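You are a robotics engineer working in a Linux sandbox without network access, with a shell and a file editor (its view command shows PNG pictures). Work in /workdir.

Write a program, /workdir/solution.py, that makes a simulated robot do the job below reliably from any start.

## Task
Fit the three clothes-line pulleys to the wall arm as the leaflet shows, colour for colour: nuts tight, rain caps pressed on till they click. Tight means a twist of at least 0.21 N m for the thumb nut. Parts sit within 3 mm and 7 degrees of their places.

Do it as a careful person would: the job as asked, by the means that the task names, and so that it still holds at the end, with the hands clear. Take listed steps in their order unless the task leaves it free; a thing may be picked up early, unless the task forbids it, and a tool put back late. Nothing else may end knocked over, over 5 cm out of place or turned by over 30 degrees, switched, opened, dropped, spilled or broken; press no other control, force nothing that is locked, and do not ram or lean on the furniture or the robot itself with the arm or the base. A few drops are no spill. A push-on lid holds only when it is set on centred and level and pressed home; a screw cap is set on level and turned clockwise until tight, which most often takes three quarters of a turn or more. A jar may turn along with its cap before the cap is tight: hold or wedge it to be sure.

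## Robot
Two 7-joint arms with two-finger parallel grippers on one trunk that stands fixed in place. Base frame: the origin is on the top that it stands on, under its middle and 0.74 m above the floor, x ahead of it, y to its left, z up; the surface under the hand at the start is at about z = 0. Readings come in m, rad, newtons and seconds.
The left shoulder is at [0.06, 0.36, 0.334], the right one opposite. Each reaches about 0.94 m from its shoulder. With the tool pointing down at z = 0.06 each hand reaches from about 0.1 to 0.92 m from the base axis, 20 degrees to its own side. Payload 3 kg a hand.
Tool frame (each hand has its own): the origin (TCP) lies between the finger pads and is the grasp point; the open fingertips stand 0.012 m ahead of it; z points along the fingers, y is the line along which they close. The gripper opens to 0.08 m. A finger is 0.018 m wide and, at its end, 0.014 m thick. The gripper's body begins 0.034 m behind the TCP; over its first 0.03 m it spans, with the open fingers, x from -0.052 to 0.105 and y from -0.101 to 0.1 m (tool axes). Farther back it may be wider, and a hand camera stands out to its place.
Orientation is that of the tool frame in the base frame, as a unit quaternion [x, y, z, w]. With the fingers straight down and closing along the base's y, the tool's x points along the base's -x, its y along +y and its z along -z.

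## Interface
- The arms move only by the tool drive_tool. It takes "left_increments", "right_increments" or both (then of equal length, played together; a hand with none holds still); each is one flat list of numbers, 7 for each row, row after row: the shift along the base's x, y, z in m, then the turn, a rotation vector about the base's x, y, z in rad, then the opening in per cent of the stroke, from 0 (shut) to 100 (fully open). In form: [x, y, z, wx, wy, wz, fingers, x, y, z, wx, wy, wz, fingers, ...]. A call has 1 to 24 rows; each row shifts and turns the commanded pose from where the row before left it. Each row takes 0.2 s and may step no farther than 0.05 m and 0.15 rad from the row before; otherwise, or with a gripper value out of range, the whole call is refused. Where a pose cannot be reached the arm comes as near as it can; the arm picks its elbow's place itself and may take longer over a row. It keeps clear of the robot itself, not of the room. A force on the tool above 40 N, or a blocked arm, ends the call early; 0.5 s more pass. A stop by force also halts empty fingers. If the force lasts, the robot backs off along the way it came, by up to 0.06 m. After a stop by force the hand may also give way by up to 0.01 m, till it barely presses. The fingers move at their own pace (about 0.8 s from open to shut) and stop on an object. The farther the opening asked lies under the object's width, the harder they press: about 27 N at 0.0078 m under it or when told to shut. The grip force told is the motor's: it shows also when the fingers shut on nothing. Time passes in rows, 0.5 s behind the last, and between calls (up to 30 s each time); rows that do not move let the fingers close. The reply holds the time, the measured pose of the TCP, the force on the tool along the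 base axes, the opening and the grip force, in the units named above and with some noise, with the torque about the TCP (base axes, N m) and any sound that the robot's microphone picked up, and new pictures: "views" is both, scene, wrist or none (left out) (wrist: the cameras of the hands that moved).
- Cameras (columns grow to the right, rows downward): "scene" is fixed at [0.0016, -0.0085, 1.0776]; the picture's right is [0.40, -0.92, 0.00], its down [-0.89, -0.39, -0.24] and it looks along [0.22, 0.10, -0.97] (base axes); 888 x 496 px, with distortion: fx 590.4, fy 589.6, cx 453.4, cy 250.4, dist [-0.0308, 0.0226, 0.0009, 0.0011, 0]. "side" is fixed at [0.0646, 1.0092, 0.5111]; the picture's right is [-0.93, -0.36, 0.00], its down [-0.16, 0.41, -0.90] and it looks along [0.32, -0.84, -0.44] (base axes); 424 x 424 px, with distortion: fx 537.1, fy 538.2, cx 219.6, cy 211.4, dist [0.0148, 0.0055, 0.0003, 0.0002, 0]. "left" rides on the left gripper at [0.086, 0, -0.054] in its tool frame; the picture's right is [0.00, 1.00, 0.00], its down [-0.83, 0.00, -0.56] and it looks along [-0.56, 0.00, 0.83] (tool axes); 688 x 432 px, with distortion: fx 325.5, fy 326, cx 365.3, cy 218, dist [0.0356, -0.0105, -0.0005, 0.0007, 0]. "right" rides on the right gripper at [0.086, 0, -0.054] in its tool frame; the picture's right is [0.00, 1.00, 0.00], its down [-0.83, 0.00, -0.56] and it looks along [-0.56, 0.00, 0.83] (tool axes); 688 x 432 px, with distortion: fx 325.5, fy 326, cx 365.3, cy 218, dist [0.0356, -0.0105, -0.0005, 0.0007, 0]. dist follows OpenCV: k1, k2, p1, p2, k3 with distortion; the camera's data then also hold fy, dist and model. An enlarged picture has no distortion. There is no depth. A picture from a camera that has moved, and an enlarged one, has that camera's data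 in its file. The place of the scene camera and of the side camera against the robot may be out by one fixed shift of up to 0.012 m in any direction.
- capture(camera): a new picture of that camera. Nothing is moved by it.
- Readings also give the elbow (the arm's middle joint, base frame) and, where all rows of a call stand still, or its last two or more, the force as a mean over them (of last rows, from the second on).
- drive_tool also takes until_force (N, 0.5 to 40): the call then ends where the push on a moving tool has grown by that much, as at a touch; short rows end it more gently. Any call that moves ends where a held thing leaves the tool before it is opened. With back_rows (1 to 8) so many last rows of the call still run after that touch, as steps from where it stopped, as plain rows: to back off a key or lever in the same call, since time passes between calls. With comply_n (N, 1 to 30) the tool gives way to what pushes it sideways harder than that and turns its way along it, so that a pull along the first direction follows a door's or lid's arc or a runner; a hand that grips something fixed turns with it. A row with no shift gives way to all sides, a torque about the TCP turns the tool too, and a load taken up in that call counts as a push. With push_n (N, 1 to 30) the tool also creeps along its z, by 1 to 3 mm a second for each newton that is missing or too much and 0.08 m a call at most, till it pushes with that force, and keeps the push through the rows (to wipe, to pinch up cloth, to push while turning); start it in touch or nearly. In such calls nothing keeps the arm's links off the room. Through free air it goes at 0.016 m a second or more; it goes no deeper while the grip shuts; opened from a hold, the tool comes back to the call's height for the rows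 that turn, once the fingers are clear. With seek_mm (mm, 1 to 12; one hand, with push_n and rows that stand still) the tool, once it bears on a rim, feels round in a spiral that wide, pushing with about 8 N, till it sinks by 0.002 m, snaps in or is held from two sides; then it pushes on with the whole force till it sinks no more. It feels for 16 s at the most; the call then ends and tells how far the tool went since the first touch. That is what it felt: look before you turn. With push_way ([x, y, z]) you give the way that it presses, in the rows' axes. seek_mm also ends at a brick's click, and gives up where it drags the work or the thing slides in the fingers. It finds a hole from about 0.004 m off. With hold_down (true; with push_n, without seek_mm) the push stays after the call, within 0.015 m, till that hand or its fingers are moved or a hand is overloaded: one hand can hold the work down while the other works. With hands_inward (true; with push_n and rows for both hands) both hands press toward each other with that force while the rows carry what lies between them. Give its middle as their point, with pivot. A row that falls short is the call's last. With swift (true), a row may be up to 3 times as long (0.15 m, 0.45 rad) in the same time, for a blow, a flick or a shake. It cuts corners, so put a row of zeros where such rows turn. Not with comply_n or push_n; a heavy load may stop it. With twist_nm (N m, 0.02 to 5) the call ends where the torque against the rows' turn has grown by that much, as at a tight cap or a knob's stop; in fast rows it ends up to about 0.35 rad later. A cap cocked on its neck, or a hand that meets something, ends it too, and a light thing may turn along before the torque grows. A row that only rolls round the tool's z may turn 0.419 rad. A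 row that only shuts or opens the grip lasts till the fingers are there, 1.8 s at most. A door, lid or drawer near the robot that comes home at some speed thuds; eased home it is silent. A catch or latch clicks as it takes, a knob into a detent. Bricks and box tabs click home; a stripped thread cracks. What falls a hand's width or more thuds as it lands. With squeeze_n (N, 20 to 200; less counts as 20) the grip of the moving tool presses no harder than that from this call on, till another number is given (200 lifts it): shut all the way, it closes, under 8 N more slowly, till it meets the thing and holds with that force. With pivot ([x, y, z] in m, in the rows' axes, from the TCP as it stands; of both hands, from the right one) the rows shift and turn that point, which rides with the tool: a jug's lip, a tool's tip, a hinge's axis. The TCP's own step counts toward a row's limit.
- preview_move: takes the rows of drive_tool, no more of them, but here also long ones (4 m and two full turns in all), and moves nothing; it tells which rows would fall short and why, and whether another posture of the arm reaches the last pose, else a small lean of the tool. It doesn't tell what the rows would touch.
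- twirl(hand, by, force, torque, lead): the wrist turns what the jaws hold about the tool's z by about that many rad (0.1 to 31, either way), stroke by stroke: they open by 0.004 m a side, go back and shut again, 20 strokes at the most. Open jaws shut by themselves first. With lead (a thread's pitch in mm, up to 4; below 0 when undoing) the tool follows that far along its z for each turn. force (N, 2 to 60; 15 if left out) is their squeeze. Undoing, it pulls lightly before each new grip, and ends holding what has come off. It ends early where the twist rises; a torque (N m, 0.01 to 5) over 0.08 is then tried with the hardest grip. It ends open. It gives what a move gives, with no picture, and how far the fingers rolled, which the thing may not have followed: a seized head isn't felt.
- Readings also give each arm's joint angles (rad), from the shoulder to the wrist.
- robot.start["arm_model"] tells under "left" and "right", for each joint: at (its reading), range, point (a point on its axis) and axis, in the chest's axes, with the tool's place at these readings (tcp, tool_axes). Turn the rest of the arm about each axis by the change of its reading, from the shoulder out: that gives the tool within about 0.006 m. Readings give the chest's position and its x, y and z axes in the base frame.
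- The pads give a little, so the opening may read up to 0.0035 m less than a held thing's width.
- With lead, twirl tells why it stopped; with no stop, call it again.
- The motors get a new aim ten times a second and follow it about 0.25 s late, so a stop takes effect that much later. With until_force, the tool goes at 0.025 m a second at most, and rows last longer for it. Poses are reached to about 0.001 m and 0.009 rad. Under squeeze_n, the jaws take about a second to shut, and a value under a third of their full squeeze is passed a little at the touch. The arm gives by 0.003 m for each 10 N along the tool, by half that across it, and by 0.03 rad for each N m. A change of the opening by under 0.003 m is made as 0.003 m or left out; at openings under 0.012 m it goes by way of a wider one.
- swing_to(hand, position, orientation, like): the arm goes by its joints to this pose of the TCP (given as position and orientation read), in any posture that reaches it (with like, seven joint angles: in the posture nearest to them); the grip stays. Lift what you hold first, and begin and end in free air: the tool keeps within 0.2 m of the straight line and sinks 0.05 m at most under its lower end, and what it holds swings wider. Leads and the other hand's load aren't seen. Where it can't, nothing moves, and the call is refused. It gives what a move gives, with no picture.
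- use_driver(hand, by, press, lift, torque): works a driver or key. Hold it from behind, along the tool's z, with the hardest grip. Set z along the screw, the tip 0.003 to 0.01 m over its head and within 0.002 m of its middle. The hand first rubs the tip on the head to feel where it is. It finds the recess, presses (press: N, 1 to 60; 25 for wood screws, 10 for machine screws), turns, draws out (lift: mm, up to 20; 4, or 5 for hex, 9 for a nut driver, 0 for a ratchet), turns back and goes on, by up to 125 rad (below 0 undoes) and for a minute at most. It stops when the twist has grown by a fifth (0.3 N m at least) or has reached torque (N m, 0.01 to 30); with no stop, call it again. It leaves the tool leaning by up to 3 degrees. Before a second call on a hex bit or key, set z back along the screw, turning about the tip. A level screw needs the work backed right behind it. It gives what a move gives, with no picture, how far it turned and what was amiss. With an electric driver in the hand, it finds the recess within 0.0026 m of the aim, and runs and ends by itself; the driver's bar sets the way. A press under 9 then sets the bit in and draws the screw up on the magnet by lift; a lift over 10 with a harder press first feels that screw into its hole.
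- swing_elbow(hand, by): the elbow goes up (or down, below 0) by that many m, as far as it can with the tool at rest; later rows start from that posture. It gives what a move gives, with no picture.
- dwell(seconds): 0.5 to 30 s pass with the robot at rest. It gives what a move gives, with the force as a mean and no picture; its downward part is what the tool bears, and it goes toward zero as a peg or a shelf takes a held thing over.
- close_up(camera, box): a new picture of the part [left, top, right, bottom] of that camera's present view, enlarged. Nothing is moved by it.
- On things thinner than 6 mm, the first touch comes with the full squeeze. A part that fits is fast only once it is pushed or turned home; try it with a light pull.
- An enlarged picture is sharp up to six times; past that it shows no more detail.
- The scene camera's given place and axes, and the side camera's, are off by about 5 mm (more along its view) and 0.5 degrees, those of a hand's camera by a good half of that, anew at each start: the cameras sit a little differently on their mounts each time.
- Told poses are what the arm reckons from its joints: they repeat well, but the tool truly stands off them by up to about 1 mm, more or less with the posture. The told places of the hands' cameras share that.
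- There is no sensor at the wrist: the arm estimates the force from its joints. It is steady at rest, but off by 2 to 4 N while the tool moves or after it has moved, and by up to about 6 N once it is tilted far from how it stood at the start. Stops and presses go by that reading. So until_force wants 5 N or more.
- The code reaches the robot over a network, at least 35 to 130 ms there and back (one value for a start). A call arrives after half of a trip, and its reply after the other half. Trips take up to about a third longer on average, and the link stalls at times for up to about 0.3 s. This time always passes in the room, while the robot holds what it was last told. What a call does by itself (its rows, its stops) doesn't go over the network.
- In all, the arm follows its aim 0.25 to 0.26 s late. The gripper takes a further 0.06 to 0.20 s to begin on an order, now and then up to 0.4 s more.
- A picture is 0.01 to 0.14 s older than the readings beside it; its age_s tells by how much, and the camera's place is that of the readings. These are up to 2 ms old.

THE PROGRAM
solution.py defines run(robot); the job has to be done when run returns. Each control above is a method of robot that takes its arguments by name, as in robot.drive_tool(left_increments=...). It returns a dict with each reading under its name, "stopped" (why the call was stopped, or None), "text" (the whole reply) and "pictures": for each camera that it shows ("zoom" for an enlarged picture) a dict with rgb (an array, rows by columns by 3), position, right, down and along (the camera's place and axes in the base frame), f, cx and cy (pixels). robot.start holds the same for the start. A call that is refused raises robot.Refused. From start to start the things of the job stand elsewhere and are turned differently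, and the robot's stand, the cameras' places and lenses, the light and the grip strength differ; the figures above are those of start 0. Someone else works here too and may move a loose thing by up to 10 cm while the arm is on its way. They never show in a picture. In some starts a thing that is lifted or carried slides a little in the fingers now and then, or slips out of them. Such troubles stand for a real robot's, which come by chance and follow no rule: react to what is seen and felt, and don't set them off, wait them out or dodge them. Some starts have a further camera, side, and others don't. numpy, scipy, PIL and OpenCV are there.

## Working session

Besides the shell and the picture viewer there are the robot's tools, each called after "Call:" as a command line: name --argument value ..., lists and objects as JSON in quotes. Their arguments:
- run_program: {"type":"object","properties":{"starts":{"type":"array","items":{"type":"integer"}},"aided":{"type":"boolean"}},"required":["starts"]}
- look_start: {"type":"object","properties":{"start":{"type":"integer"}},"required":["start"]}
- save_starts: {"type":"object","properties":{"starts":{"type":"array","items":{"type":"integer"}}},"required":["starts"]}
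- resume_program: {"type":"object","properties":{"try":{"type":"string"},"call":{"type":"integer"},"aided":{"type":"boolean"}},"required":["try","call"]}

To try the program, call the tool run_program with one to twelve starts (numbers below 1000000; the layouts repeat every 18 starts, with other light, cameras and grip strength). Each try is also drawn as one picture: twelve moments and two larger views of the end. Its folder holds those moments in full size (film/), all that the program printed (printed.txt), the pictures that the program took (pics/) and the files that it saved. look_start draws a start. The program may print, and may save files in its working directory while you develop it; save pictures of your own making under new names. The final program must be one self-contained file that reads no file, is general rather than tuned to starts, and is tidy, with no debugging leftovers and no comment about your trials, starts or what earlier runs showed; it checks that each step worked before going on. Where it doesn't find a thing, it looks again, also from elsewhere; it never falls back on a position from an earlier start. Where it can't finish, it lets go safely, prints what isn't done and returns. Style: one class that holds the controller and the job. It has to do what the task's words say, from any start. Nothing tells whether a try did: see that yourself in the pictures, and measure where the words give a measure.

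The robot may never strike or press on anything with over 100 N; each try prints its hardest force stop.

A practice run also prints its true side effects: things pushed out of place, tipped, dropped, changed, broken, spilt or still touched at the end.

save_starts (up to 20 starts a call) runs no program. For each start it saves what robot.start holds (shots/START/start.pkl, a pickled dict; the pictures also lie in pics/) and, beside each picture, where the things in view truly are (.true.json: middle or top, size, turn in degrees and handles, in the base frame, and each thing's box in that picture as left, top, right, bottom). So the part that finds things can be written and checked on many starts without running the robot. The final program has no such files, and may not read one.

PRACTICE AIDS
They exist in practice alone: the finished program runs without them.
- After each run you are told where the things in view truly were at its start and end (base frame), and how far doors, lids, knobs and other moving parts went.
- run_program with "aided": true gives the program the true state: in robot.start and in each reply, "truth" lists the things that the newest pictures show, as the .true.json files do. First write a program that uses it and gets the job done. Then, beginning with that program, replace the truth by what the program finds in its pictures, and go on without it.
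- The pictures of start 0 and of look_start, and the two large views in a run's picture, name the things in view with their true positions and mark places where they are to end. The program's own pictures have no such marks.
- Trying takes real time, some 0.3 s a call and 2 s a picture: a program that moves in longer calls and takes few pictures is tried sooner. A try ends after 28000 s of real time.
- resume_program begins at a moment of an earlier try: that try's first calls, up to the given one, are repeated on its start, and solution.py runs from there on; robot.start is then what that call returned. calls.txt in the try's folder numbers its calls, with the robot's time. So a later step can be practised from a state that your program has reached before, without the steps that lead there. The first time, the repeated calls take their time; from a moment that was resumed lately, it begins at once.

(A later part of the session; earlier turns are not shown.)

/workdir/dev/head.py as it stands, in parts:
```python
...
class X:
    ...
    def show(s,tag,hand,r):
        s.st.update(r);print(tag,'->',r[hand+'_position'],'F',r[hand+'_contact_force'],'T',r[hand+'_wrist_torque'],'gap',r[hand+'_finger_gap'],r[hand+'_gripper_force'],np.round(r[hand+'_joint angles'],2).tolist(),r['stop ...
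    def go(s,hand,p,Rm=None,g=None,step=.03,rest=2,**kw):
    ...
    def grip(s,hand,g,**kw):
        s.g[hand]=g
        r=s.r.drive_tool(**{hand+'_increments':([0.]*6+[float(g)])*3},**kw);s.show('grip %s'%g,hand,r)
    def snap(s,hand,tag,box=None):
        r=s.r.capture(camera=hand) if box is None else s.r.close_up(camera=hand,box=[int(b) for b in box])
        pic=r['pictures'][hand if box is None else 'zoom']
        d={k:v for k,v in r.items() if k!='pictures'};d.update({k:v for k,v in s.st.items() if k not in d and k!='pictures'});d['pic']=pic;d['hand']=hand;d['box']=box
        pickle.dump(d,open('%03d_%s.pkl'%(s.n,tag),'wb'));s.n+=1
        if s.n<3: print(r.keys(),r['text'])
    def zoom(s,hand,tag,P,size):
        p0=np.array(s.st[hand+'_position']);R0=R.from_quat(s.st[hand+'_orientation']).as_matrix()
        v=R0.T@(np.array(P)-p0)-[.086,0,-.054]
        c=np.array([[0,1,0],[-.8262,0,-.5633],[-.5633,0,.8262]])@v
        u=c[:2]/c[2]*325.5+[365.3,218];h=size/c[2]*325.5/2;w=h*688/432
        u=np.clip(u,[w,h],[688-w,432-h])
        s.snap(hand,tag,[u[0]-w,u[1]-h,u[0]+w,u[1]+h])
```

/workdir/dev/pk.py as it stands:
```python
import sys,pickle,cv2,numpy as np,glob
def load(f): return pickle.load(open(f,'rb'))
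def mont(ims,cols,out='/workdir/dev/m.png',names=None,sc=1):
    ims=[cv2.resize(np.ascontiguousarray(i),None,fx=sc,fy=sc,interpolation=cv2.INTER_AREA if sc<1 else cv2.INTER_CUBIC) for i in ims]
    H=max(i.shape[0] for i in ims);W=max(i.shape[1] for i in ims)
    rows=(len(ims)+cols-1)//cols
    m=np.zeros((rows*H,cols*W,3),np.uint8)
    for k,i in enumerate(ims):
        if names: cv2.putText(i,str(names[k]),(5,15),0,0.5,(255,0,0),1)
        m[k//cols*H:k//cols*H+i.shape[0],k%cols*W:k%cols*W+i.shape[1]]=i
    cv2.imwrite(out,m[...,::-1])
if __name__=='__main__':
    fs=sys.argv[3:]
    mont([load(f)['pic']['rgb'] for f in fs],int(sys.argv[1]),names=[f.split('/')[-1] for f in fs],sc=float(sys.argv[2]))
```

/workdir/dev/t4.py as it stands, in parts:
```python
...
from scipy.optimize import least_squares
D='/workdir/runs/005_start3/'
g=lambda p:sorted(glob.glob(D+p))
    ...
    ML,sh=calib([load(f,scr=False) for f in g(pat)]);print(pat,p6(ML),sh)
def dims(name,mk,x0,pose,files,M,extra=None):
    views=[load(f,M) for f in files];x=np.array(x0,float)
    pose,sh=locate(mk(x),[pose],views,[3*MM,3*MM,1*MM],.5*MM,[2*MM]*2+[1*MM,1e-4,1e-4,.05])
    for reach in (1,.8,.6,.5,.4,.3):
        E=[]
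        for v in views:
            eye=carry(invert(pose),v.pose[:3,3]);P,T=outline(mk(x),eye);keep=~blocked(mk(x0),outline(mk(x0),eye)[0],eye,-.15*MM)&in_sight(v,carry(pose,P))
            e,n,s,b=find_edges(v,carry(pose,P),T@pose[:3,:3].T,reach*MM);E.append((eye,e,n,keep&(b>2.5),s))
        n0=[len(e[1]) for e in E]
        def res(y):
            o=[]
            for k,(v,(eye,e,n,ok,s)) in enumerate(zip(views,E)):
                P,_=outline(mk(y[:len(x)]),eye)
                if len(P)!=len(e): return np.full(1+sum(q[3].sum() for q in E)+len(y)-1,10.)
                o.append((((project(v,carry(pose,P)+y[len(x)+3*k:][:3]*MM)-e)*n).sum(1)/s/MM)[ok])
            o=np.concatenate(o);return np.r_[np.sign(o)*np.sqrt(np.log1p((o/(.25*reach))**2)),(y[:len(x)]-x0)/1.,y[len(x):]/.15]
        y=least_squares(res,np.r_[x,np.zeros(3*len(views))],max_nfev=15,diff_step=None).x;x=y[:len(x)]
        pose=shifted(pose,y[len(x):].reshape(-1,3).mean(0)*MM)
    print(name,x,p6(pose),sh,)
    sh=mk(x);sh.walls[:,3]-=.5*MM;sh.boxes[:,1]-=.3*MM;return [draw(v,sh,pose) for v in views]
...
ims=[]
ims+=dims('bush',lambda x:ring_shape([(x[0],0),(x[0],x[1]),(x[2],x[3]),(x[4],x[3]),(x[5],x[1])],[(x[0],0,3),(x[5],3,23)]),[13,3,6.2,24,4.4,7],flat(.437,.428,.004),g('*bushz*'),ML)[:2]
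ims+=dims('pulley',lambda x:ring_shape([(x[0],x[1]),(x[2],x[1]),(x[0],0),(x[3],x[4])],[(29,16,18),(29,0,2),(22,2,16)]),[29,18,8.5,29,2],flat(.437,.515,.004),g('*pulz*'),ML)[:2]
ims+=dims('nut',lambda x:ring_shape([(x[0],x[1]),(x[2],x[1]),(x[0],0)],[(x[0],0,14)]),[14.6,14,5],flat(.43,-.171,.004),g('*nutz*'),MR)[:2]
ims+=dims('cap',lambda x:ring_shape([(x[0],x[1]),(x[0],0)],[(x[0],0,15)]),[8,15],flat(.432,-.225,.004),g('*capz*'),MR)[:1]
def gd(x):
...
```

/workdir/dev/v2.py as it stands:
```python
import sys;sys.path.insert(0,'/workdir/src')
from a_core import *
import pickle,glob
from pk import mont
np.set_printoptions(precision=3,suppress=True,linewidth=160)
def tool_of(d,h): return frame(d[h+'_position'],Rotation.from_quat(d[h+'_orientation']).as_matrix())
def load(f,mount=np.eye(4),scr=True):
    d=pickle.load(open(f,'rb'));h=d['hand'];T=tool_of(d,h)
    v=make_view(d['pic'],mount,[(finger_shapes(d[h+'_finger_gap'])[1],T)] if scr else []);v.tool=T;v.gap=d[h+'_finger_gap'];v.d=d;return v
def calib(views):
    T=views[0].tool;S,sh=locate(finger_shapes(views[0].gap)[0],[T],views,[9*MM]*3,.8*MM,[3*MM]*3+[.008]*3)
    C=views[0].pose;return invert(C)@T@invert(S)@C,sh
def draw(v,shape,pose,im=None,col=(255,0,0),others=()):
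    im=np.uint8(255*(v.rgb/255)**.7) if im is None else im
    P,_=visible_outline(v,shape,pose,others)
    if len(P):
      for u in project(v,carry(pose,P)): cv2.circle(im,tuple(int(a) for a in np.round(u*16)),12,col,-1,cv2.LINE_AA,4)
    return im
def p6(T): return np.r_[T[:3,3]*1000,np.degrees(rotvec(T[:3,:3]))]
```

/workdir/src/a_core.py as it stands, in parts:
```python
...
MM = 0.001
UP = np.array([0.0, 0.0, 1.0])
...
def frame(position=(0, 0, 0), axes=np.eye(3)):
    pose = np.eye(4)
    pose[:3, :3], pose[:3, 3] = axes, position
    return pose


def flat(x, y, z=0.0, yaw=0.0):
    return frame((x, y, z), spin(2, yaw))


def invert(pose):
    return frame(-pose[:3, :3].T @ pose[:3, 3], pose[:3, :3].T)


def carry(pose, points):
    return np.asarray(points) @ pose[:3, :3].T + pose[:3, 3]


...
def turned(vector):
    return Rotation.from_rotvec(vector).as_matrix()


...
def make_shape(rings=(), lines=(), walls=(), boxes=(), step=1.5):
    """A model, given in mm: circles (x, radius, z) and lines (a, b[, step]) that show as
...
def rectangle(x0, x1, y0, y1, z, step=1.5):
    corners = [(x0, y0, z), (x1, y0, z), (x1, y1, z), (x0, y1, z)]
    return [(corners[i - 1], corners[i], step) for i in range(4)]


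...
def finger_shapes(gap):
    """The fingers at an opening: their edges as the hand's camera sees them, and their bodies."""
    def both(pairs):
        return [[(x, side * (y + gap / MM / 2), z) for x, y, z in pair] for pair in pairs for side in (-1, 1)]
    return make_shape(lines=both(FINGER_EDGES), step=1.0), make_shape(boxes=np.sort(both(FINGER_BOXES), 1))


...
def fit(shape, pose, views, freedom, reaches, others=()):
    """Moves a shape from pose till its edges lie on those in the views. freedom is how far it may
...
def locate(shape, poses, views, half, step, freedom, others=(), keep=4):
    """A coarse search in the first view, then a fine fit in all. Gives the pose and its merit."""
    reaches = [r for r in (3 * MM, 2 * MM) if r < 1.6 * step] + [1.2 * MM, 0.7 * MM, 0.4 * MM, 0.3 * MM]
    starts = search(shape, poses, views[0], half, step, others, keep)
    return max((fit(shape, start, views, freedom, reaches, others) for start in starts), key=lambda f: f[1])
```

View /workdir/dev/m.png

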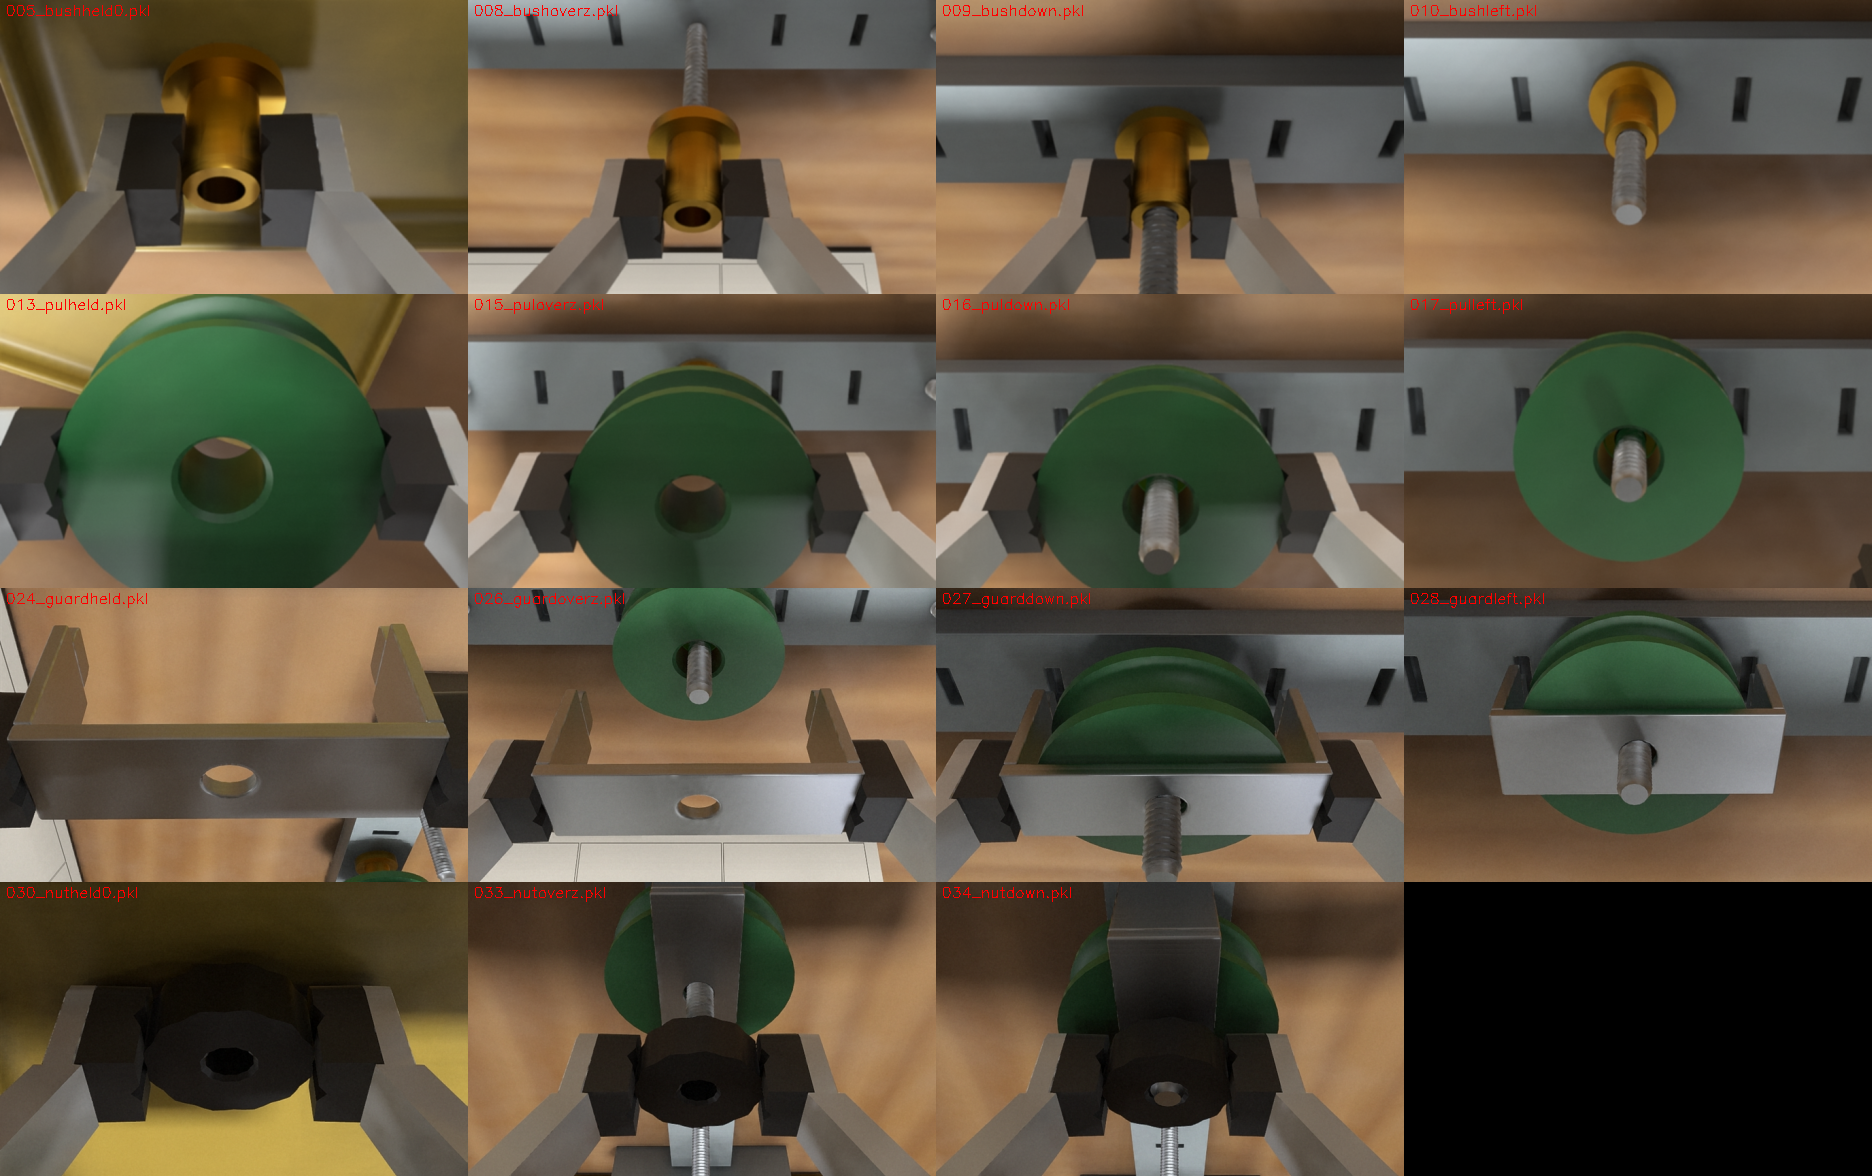

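```bash
cd /workdir/src; cat > b_models.py <<'EOF'


# ---------------------------------------------------------------- the things of the job (mm)

STUDS = np.array([-100, 0, 100])
BEAM_TOP, STUD_TOP = 14 * MM, 68.3 * MM
WALL_ARM = make_shape(
    rings=[(x, 3, 68.3) for x in STUDS],
    lines=[edge for x in STUDS for s in (-33.5, 33.5) for edge in rectangle(x + s - 2.25, x + s + 2.25, -7.65, 7.65, 14, 2)]
    + [((-195, y, 14), (155, y, 14), 7) for y in (-20, 20)] + [((155, -20, 14), (155, 20, 14), 4)],
    walls=[(x, 4, 14, 67.3) for x in STUDS],
    boxes=[((-200, -20, 0), (155, 20, 14)), ((-205, -60, 0), (-200, 60, 60)),
           ((-200, -2, 14), (-178, 2, 54)), ((-178, -2, 14), (-156, 2, 34))])
EOF
cd ../dev; cat >> v2.py <<'EOF'
exec(open('/workdir/src/b_models.py').read())
def calib2(views,arm0):
    T=views[0].tool;C=views[0].pose.copy();F=finger_shapes(views[0].gap)[0];B=[v.pose.copy() for v in views]
    def setm(M):
        for v,b in zip(views,B): v.pose=b@M
    M,sh=calib(views);setm(M);scr=[(finger_shapes(views[0].gap)[1],T)]
    A,sa=locate(WALL_ARM,[arm0],views,[3*MM]*3,1*MM,[3*MM]*3+[.01]*3,others=scr)
    print('  fingers',p6(M),round(sh,2),'arm',p6(A),np.degrees(A[:2,2]),round(sa,2))
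    lev=turned(np.cross(A[:3,2],UP));W=frame(T[:3,3]-lev@T[:3,3],lev);M=invert(C)@W@C@M;setm(M)
    S,sh=fit(F,T,views,[1*MM]*3+[1e-5,1e-5,.005],np.array([.6,.4,.3])*MM);M=invert(C)@T@invert(S)@C@M;setm(M)
    A,sa=fit(WALL_ARM,W@A,views,[3*MM]*3+[.01]*3,np.array([1,.6,.4,.3])*MM,scr)
    print('  fingers',p6(M),round(sh,2),'arm',p6(A),np.degrees(A[:2,2]),round(sa,2))
    return M
EOF
cat > t5.py <<'EOF'
from v2 import *
D='/workdir/runs/006_start3/'
g=lambda p:sorted(glob.glob(D+p))
A0=flat(.335,.145,0,-np.pi/2)
ML=calib2([load(f,scr=False) for f in g('*calleft*')],A0)
MR=calib2([load(f,scr=False) for f in g('*calright*')],A0)
pickle.dump((ML,MR),open('m3.pkl','wb'))
s=open('t4.py').read()
s=s[s.index('def dims'):]
from scipy.optimize import least_squares
D='/workdir/runs/005_start3/'
s=s.replace("[13,3,6.2,24,4.4,7]","[13,4,6.6,24,4.5,7.5]").replace("[(x[0],0,3),(x[5],3,23)]","[(x[0],0,4),(x[5],4,23)]").replace("[29,18,8.5,29,2]","[29,18,9,29,2]").replace("[8,15]","[8,14]").replace("(x[0],0,15)","(x[0],0,14)")
exec(s)
D='/workdir/runs/006_start3/'
PUL=make_shape(rings=[(0,29,18),(0,9,18),(0,29,0),(0,29,2),(0,29,16)],walls=[(0,29,16,18),(0,29,0,2),(0,22,2,16)])
for f in g('*pulheld*')+g('*puloverz*')+g('*puldown*')+g('*pulleft*'):
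    v=load(f,ML);c=carry(v.tool,[0,0,.0035])-[0,0,.0135]
    if 'left' in f: c=np.array([.335,.145,.034])
    P,sh=locate(PUL,[frame(c)],[v],[3*MM]*3,.7*MM,[2*MM]*3+[.1,.1,1e-4]);print(f[-16:],p6(P),(P[:3,3]-c)*1000,sh)
EOF
python3 t5.py
```

```text
  fingers [ 2.08   0.731  2.647 -0.188  0.177 -0.094] 0.85 arm [335.31  145.138  -0.391   0.123  -0.033 -89.855] [-0.1   -0.057] 0.83
  fingers [ 2.296  0.889  2.579 -0.089  0.083 -0.058] 0.86 arm [335.11  145.062  -0.389   0.012  -0.004 -89.934] [-0.011 -0.005] 0.82
  fingers [ 1.038  2.406  4.826 -0.218 -0.021  0.08 ] 0.95 arm [335.034 144.821  -0.684  -0.042  -0.078 -90.136] [-0.023  0.076] 0.79
  fingers [ 0.741  2.439  4.804 -0.195  0.11   0.024] 0.96 arm [334.982 144.925  -0.682   0.001  -0.001 -90.017] [-0.001  0.   ] 0.8
bush [12.946  3.869  6.79  23.805  4.224  7.427] [436.725 428.476   4.396   0.      0.      0.001] 0.5158878504672897
pulley [28.906 17.822  8.92  28.912  0.045] [436.804 515.064   4.061  -0.     -0.      0.002] 0.5337423312883436
nut [14.681 13.794  4.985] [ 429.746 -171.255    4.304   -0.       0.      -0.001] 0.5269121813031161
cap [ 8.003 13.937] [ 432.061 -225.013    3.831    0.       0.      -0.   ] 0.8412017167381974
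guard [34.722 11.933 31.988  4.658  5.449] [ 434.735 -110.853    3.519    0.001    0.002    2.5  ] 0.7001270648030495
012_pulheld0.pkl [437.261 515.533   3.295  -0.155  -0.141   0.   ] [-0.004  0.417 -0.816] 0.7375886524822695
/013_pulheld.pkl [436.453 514.626  87.55   -0.49   -0.408   0.   ] [-0.036  0.039 -0.857] 0.7
015_puloverz.pkl [335.624 144.921  71.186  -0.489   0.154   0.   ] [-0.071  0.127 -1.128] 0.6190476190476191
/016_puldown.pkl [335.27  145.213  33.911   0.148  -0.197   0.   ] [ 0.076  0.118 -0.703] 0.6486486486486487
/017_pulleft.pkl [334.794 144.918  32.225   0.095  -0.521   0.   ] [-0.206 -0.082 -1.775] 0.6571428571428571
```

View /workdir/dev/m.png

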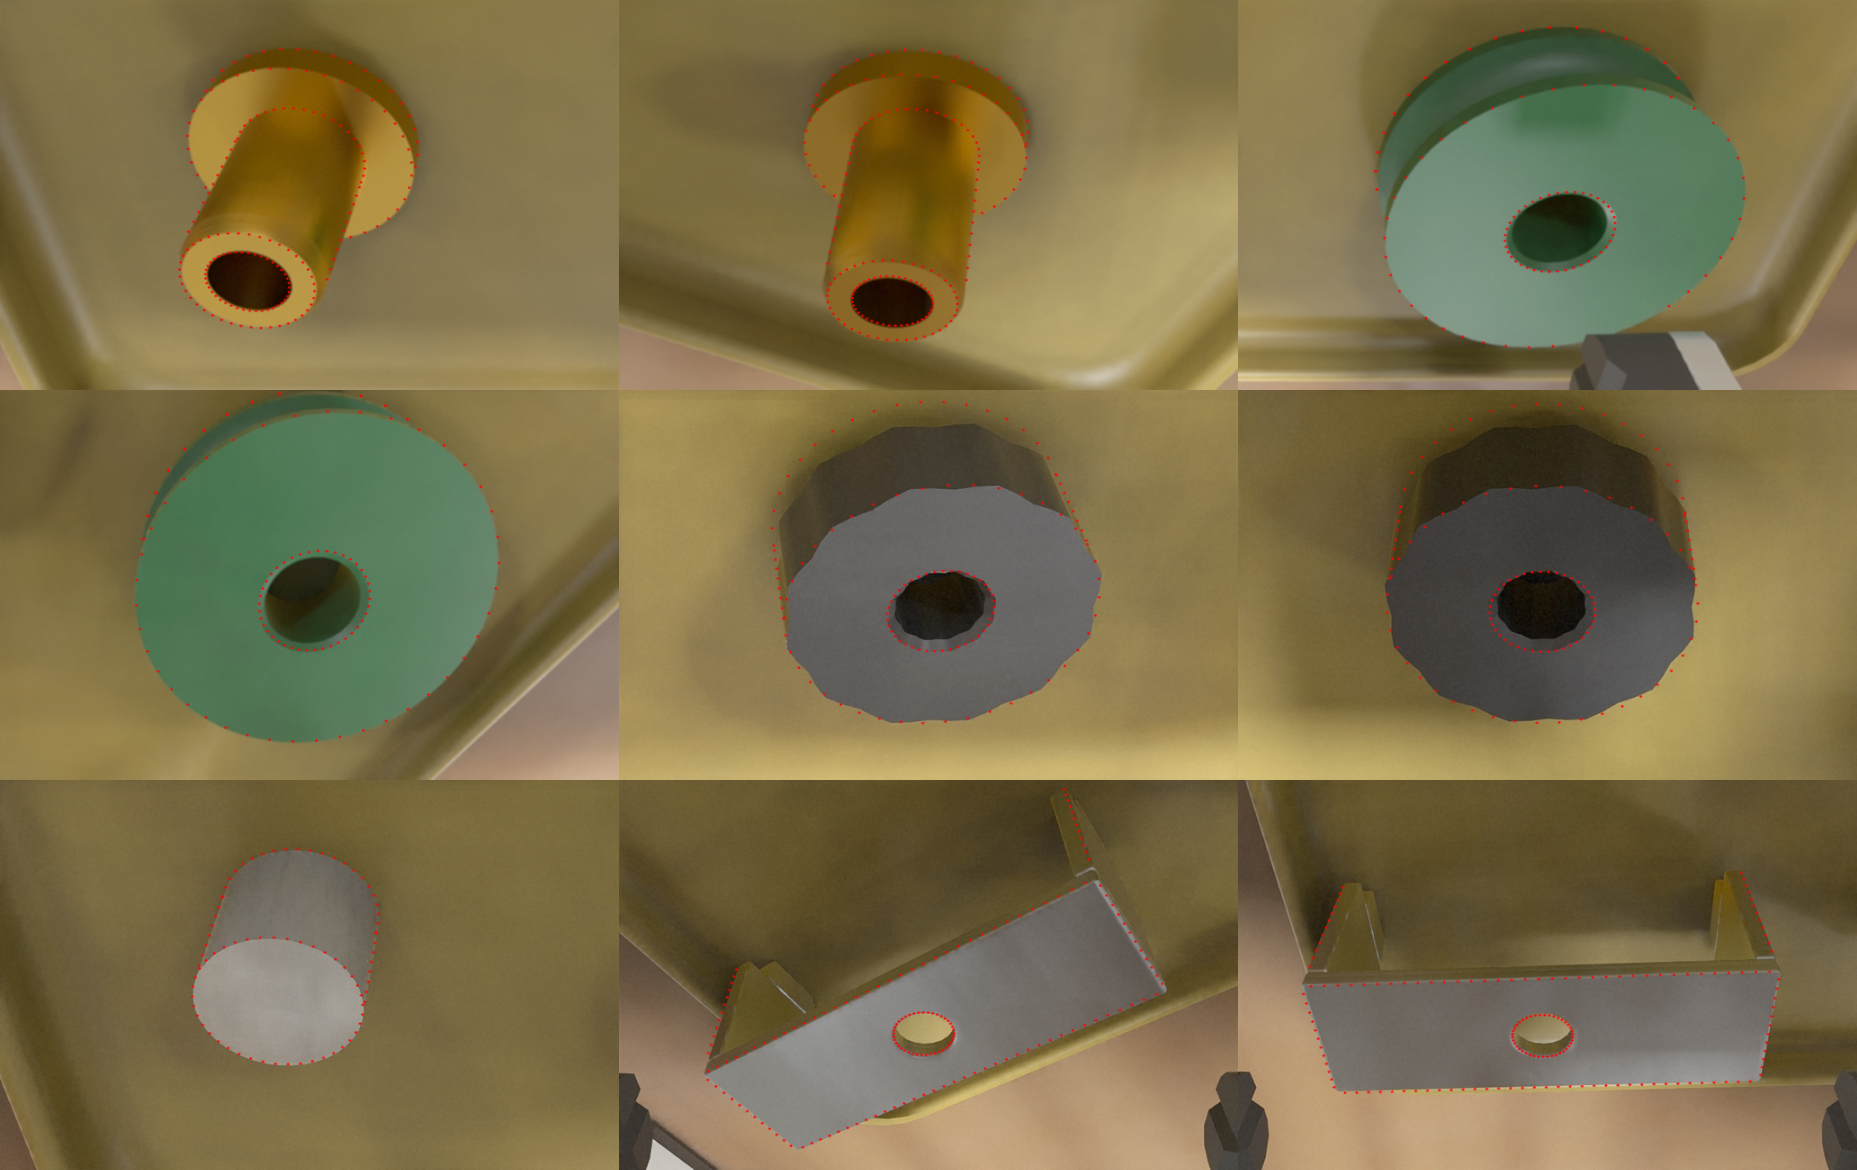

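```bash
cd /workdir; awk '$2>50 && $2<61' runs/006_start3/calls.txt; (cat dev/head.py; cat <<'EOF'
def run(robot):
    x=X(robot);S=np.array([.335,.145,0]);Z=np.array([0,0,1.]);h='left';x.g[h]=0
    for F in (8,12,16,22,30):
        p=np.array(x.st[h+'_position']);p[2]=.037
        r=x.go(h,p,step=.002,rest=0,until_force=F);x.show('dw',h,robot.dwell(seconds=.5))
        if not r['stopped']: break
    x.snap(h,'down',[165,180,565,431])
    x.grip(h,95);p=np.array(x.st[h+'_position']);x.go(h,[p[0],p[1],.115],step=.02);x.zoom(h,'left',S+.04*Z,.08)
EOF
) > solution.py
```

```text
39 51.2 s drive_tool
40 52.8 s drive_tool
41 54.1 s drive_tool
42 54.2 s capture
43 54.2 s close_up
44 57.1 s drive_tool
45 57.2 s close_up
46 58.8 s drive_tool
47 60.5 s drive_tool
48 60.6 s close_up
```

```bash
cd /workdir; ls; ls runs dev src; cat solution.py | head -250
```

```text
dev
pics
runs
shots
solution.py
src
start0
dev:
ba3.pkl
fing.pkl
head.py
ik.py
kin.py
lay.py
layouts.txt
m.png
m.py
m3.pkl
m_left_0.png
m_left_1.png
m_left_2.png
m_right_0.png
m_right_1.png
m_right_2.png
m_scene_0.png
m_scene_1.png
m_scene_2.png
mont.py
mont2.py
pk.py
t1.py
t2.py
t3.py
t4.py
t5.py
v2.py
vis.py

runs:
002_start0
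003_start3
004_start3
005_start3
006_start3

src:
a_core.py
b_models.py
import numpy as np, pickle
from scipy.spatial.transform import Rotation as R
def ry(a):
    a=np.asarray(a,float);c,s=np.cos(a),np.sin(a);o=np.zeros(a.shape+(3,3));o[...,0,0]=c;o[...,0,2]=s;o[...,1,1]=1;o[...,2,0]=-s;o[...,2,2]=c;return o
def rz(a):
    a=np.asarray(a,float);c,s=np.cos(a),np.sin(a);o=np.zeros(a.shape+(3,3));o[...,0,0]=c;o[...,0,1]=-s;o[...,2,2]=1;o[...,1,0]=s;o[...,1,1]=c;return o
LO=np.array([-2.862,-1.728,-2.862,0.105,-2.862,-0.576,-3.648]);HI=np.array([2.862,1.728,2.862,3.037,2.862,3.124,2.077])
SH={'left':np.array([.06,.36,.334]),'right':np.array([.06,-.36,.334])}
SG={'left':np.array([-1,1,-1,1,-1,1,-1.]),'right':np.ones(7)}
def ik(h,p,Rt,n=96):
    q7=np.linspace(LO[6],HI[6],n)*SG[h][6]
    R6=Rt@rz(-q7);W=p-R6@np.array([-.088,0,.207]);v=SH[h]-W;d=np.linalg.norm(v,axis=1)
    l1,l2=np.hypot(.0825,.316),np.hypot(.0825,.384)
    c=(d*d-l1*l1-l2*l2)/(2*l1*l2);ok=np.abs(c)<1
    q4=np.arccos(np.clip(c,-1,1))+np.arctan2(.0825,.316)+np.arctan2(.0825,.384)
    a=ry(-q4)@np.array([-.0825,0,-.316])+[.0825,0,-.384]
    b=np.einsum('nji,nj->ni',R6,v);s5=-b[:,1]/a[:,0];ok&=np.abs(s5)<=1
    out=[]
    for q5 in (np.arcsin(np.clip(s5,-1,1)),np.pi-np.arcsin(np.clip(s5,-1,1))):
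        q5=(q5+np.pi)%(2*np.pi)-np.pi
        q6=np.arctan2(a[:,0]*np.cos(q5),a[:,2])-np.arctan2(b[:,0],b[:,2]);q6=(q6+1.8)%(2*np.pi)-1.8
        R3=R6@ry(-q6)@rz(-q5)@ry(-q4)
        for sg in (1,-1):
            q2=sg*np.arccos(np.clip(R3[:,2,2],-1,1));q1=np.arctan2(sg*R3[:,1,2],sg*R3[:,0,2]);q3=np.arctan2(sg*R3[:,2,1],-sg*R3[:,2,0])
            out.append(np.stack([q1,q2,q3,q4,q5,q6,q7],1)[ok]*SG[h])
    q=np.vstack(out)
    return q[np.all((q>LO)&(q<HI),1)]
def frames(h,q):
    q=np.atleast_2d(q)*SG[h];n=len(q)
    R1=rz(q[:,0]);R2=R1@ry(q[:,1]);R3=R2@rz(q[:,2]);R4=R3@ry(q[:,3]);R5=R4@rz(q[:,4]);R6=R5@ry(q[:,5]);R7=R6@rz(q[:,6])
    S=np.tile(SH[h],(n,1));E=S+R3@np.array([.0825,0,.316]);W=E+R4@np.array([-.0825,0,.384]);T=W+R6@np.array([-.088,0,.207])
    return [(S,R1),(S,R2),(E,R3),(E,R4),(W,R5),(W,R6),(T,R7)]
def tool(yaw,lean):
    return rz(np.radians(yaw))@ry(np.radians(lean))@np.diag([-1,1,-1.])
class X:
    def __init__(s,robot):
        s.r=robot;s.st=dict(robot.start);s.n=0;s.g={'left':100,'right':100}
        np.set_printoptions(precision=4,suppress=True,linewidth=150)
    def show(s,tag,hand,r):
        s.st.update(r);print(tag,'->',r[hand+'_position'],'F',r[hand+'_contact_force'],'T',r[hand+'_wrist_torque'],'gap',r[hand+'_finger_gap'],r[hand+'_gripper_force'],np.round(r[hand+'_joint angles'],2).tolist(),r['stopped'],r['time'],[l for l in r['text'].split('\n') if not l.startswith(('left_','right_','chest','time')) and 'allow' not in l])
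    def go(s,hand,p,Rm=None,g=None,step=.03,rest=2,**kw):
        if g is not None: s.g[hand]=g
        g=s.g[hand]
        p0=np.array(s.st[hand+'_position']);R0=R.from_quat(s.st[hand+'_orientation'])
        d=np.array(p)-p0;w=np.zeros(3) if Rm is None else (R.from_matrix(Rm)*R0.inv()).as_rotvec()
        n=int(max(np.linalg.norm(d)/step,np.linalg.norm(w)/0.13))+1
        rw=[list(d/n)+list(w/n)+[g]]*n+[[0]*6+[g]]*rest
        for i in range(0,len(rw),24):
            r=s.r.drive_tool(**{hand+'_increments':[float(x) for row in rw[i:i+24] for x in row]},**kw)
        s.show('go %s'%np.round(p,4).tolist(),hand,r);return r
    def grip(s,hand,g,**kw):
        s.g[hand]=g
        r=s.r.drive_tool(**{hand+'_increments':([0.]*6+[float(g)])*3},**kw);s.show('grip %s'%g,hand,r)
    def snap(s,hand,tag,box=None):
        r=s.r.capture(camera=hand) if box is None else s.r.close_up(camera=hand,box=[int(b) for b in box])
        pic=r['pictures'][hand if box is None else 'zoom']
        d={k:v for k,v in r.items() if k!='pictures'};d.update({k:v for k,v in s.st.items() if k not in d and k!='pictures'});d['pic']=pic;d['hand']=hand;d['box']=box
        pickle.dump(d,open('%03d_%s.pkl'%(s.n,tag),'wb'));s.n+=1
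        if s.n<3: print(r.keys(),r['text'])
    def zoom(s,hand,tag,P,size):
        p0=np.array(s.st[hand+'_position']);R0=R.from_quat(s.st[hand+'_orientation']).as_matrix()
        v=R0.T@(np.array(P)-p0)-[.086,0,-.054]
        c=np.array([[0,1,0],[-.8262,0,-.5633],[-.5633,0,.8262]])@v
        u=c[:2]/c[2]*325.5+[365.3,218];h=size/c[2]*325.5/2;w=h*688/432
        u=np.clip(u,[w,h],[688-w,432-h])
        s.snap(hand,tag,[u[0]-w,u[1]-h,u[0]+w,u[1]+h])
def run(robot):
    x=X(robot);S=np.array([.335,.145,0]);Z=np.array([0,0,1.]);h='left';x.g[h]=0
    for F in (8,12,16,22,30):
        p=np.array(x.st[h+'_position']);p[2]=.037
        r=x.go(h,p,step=.002,rest=0,until_force=F);x.show('dw',h,robot.dwell(seconds=.5))
        if not r['stopped']: break
    x.snap(h,'down',[165,180,565,431])
    x.grip(h,95);p=np.array(x.st[h+'_position']);x.go(h,[p[0],p[1],.115],step=.02);x.zoom(h,'left',S+.04*Z,.08)
```

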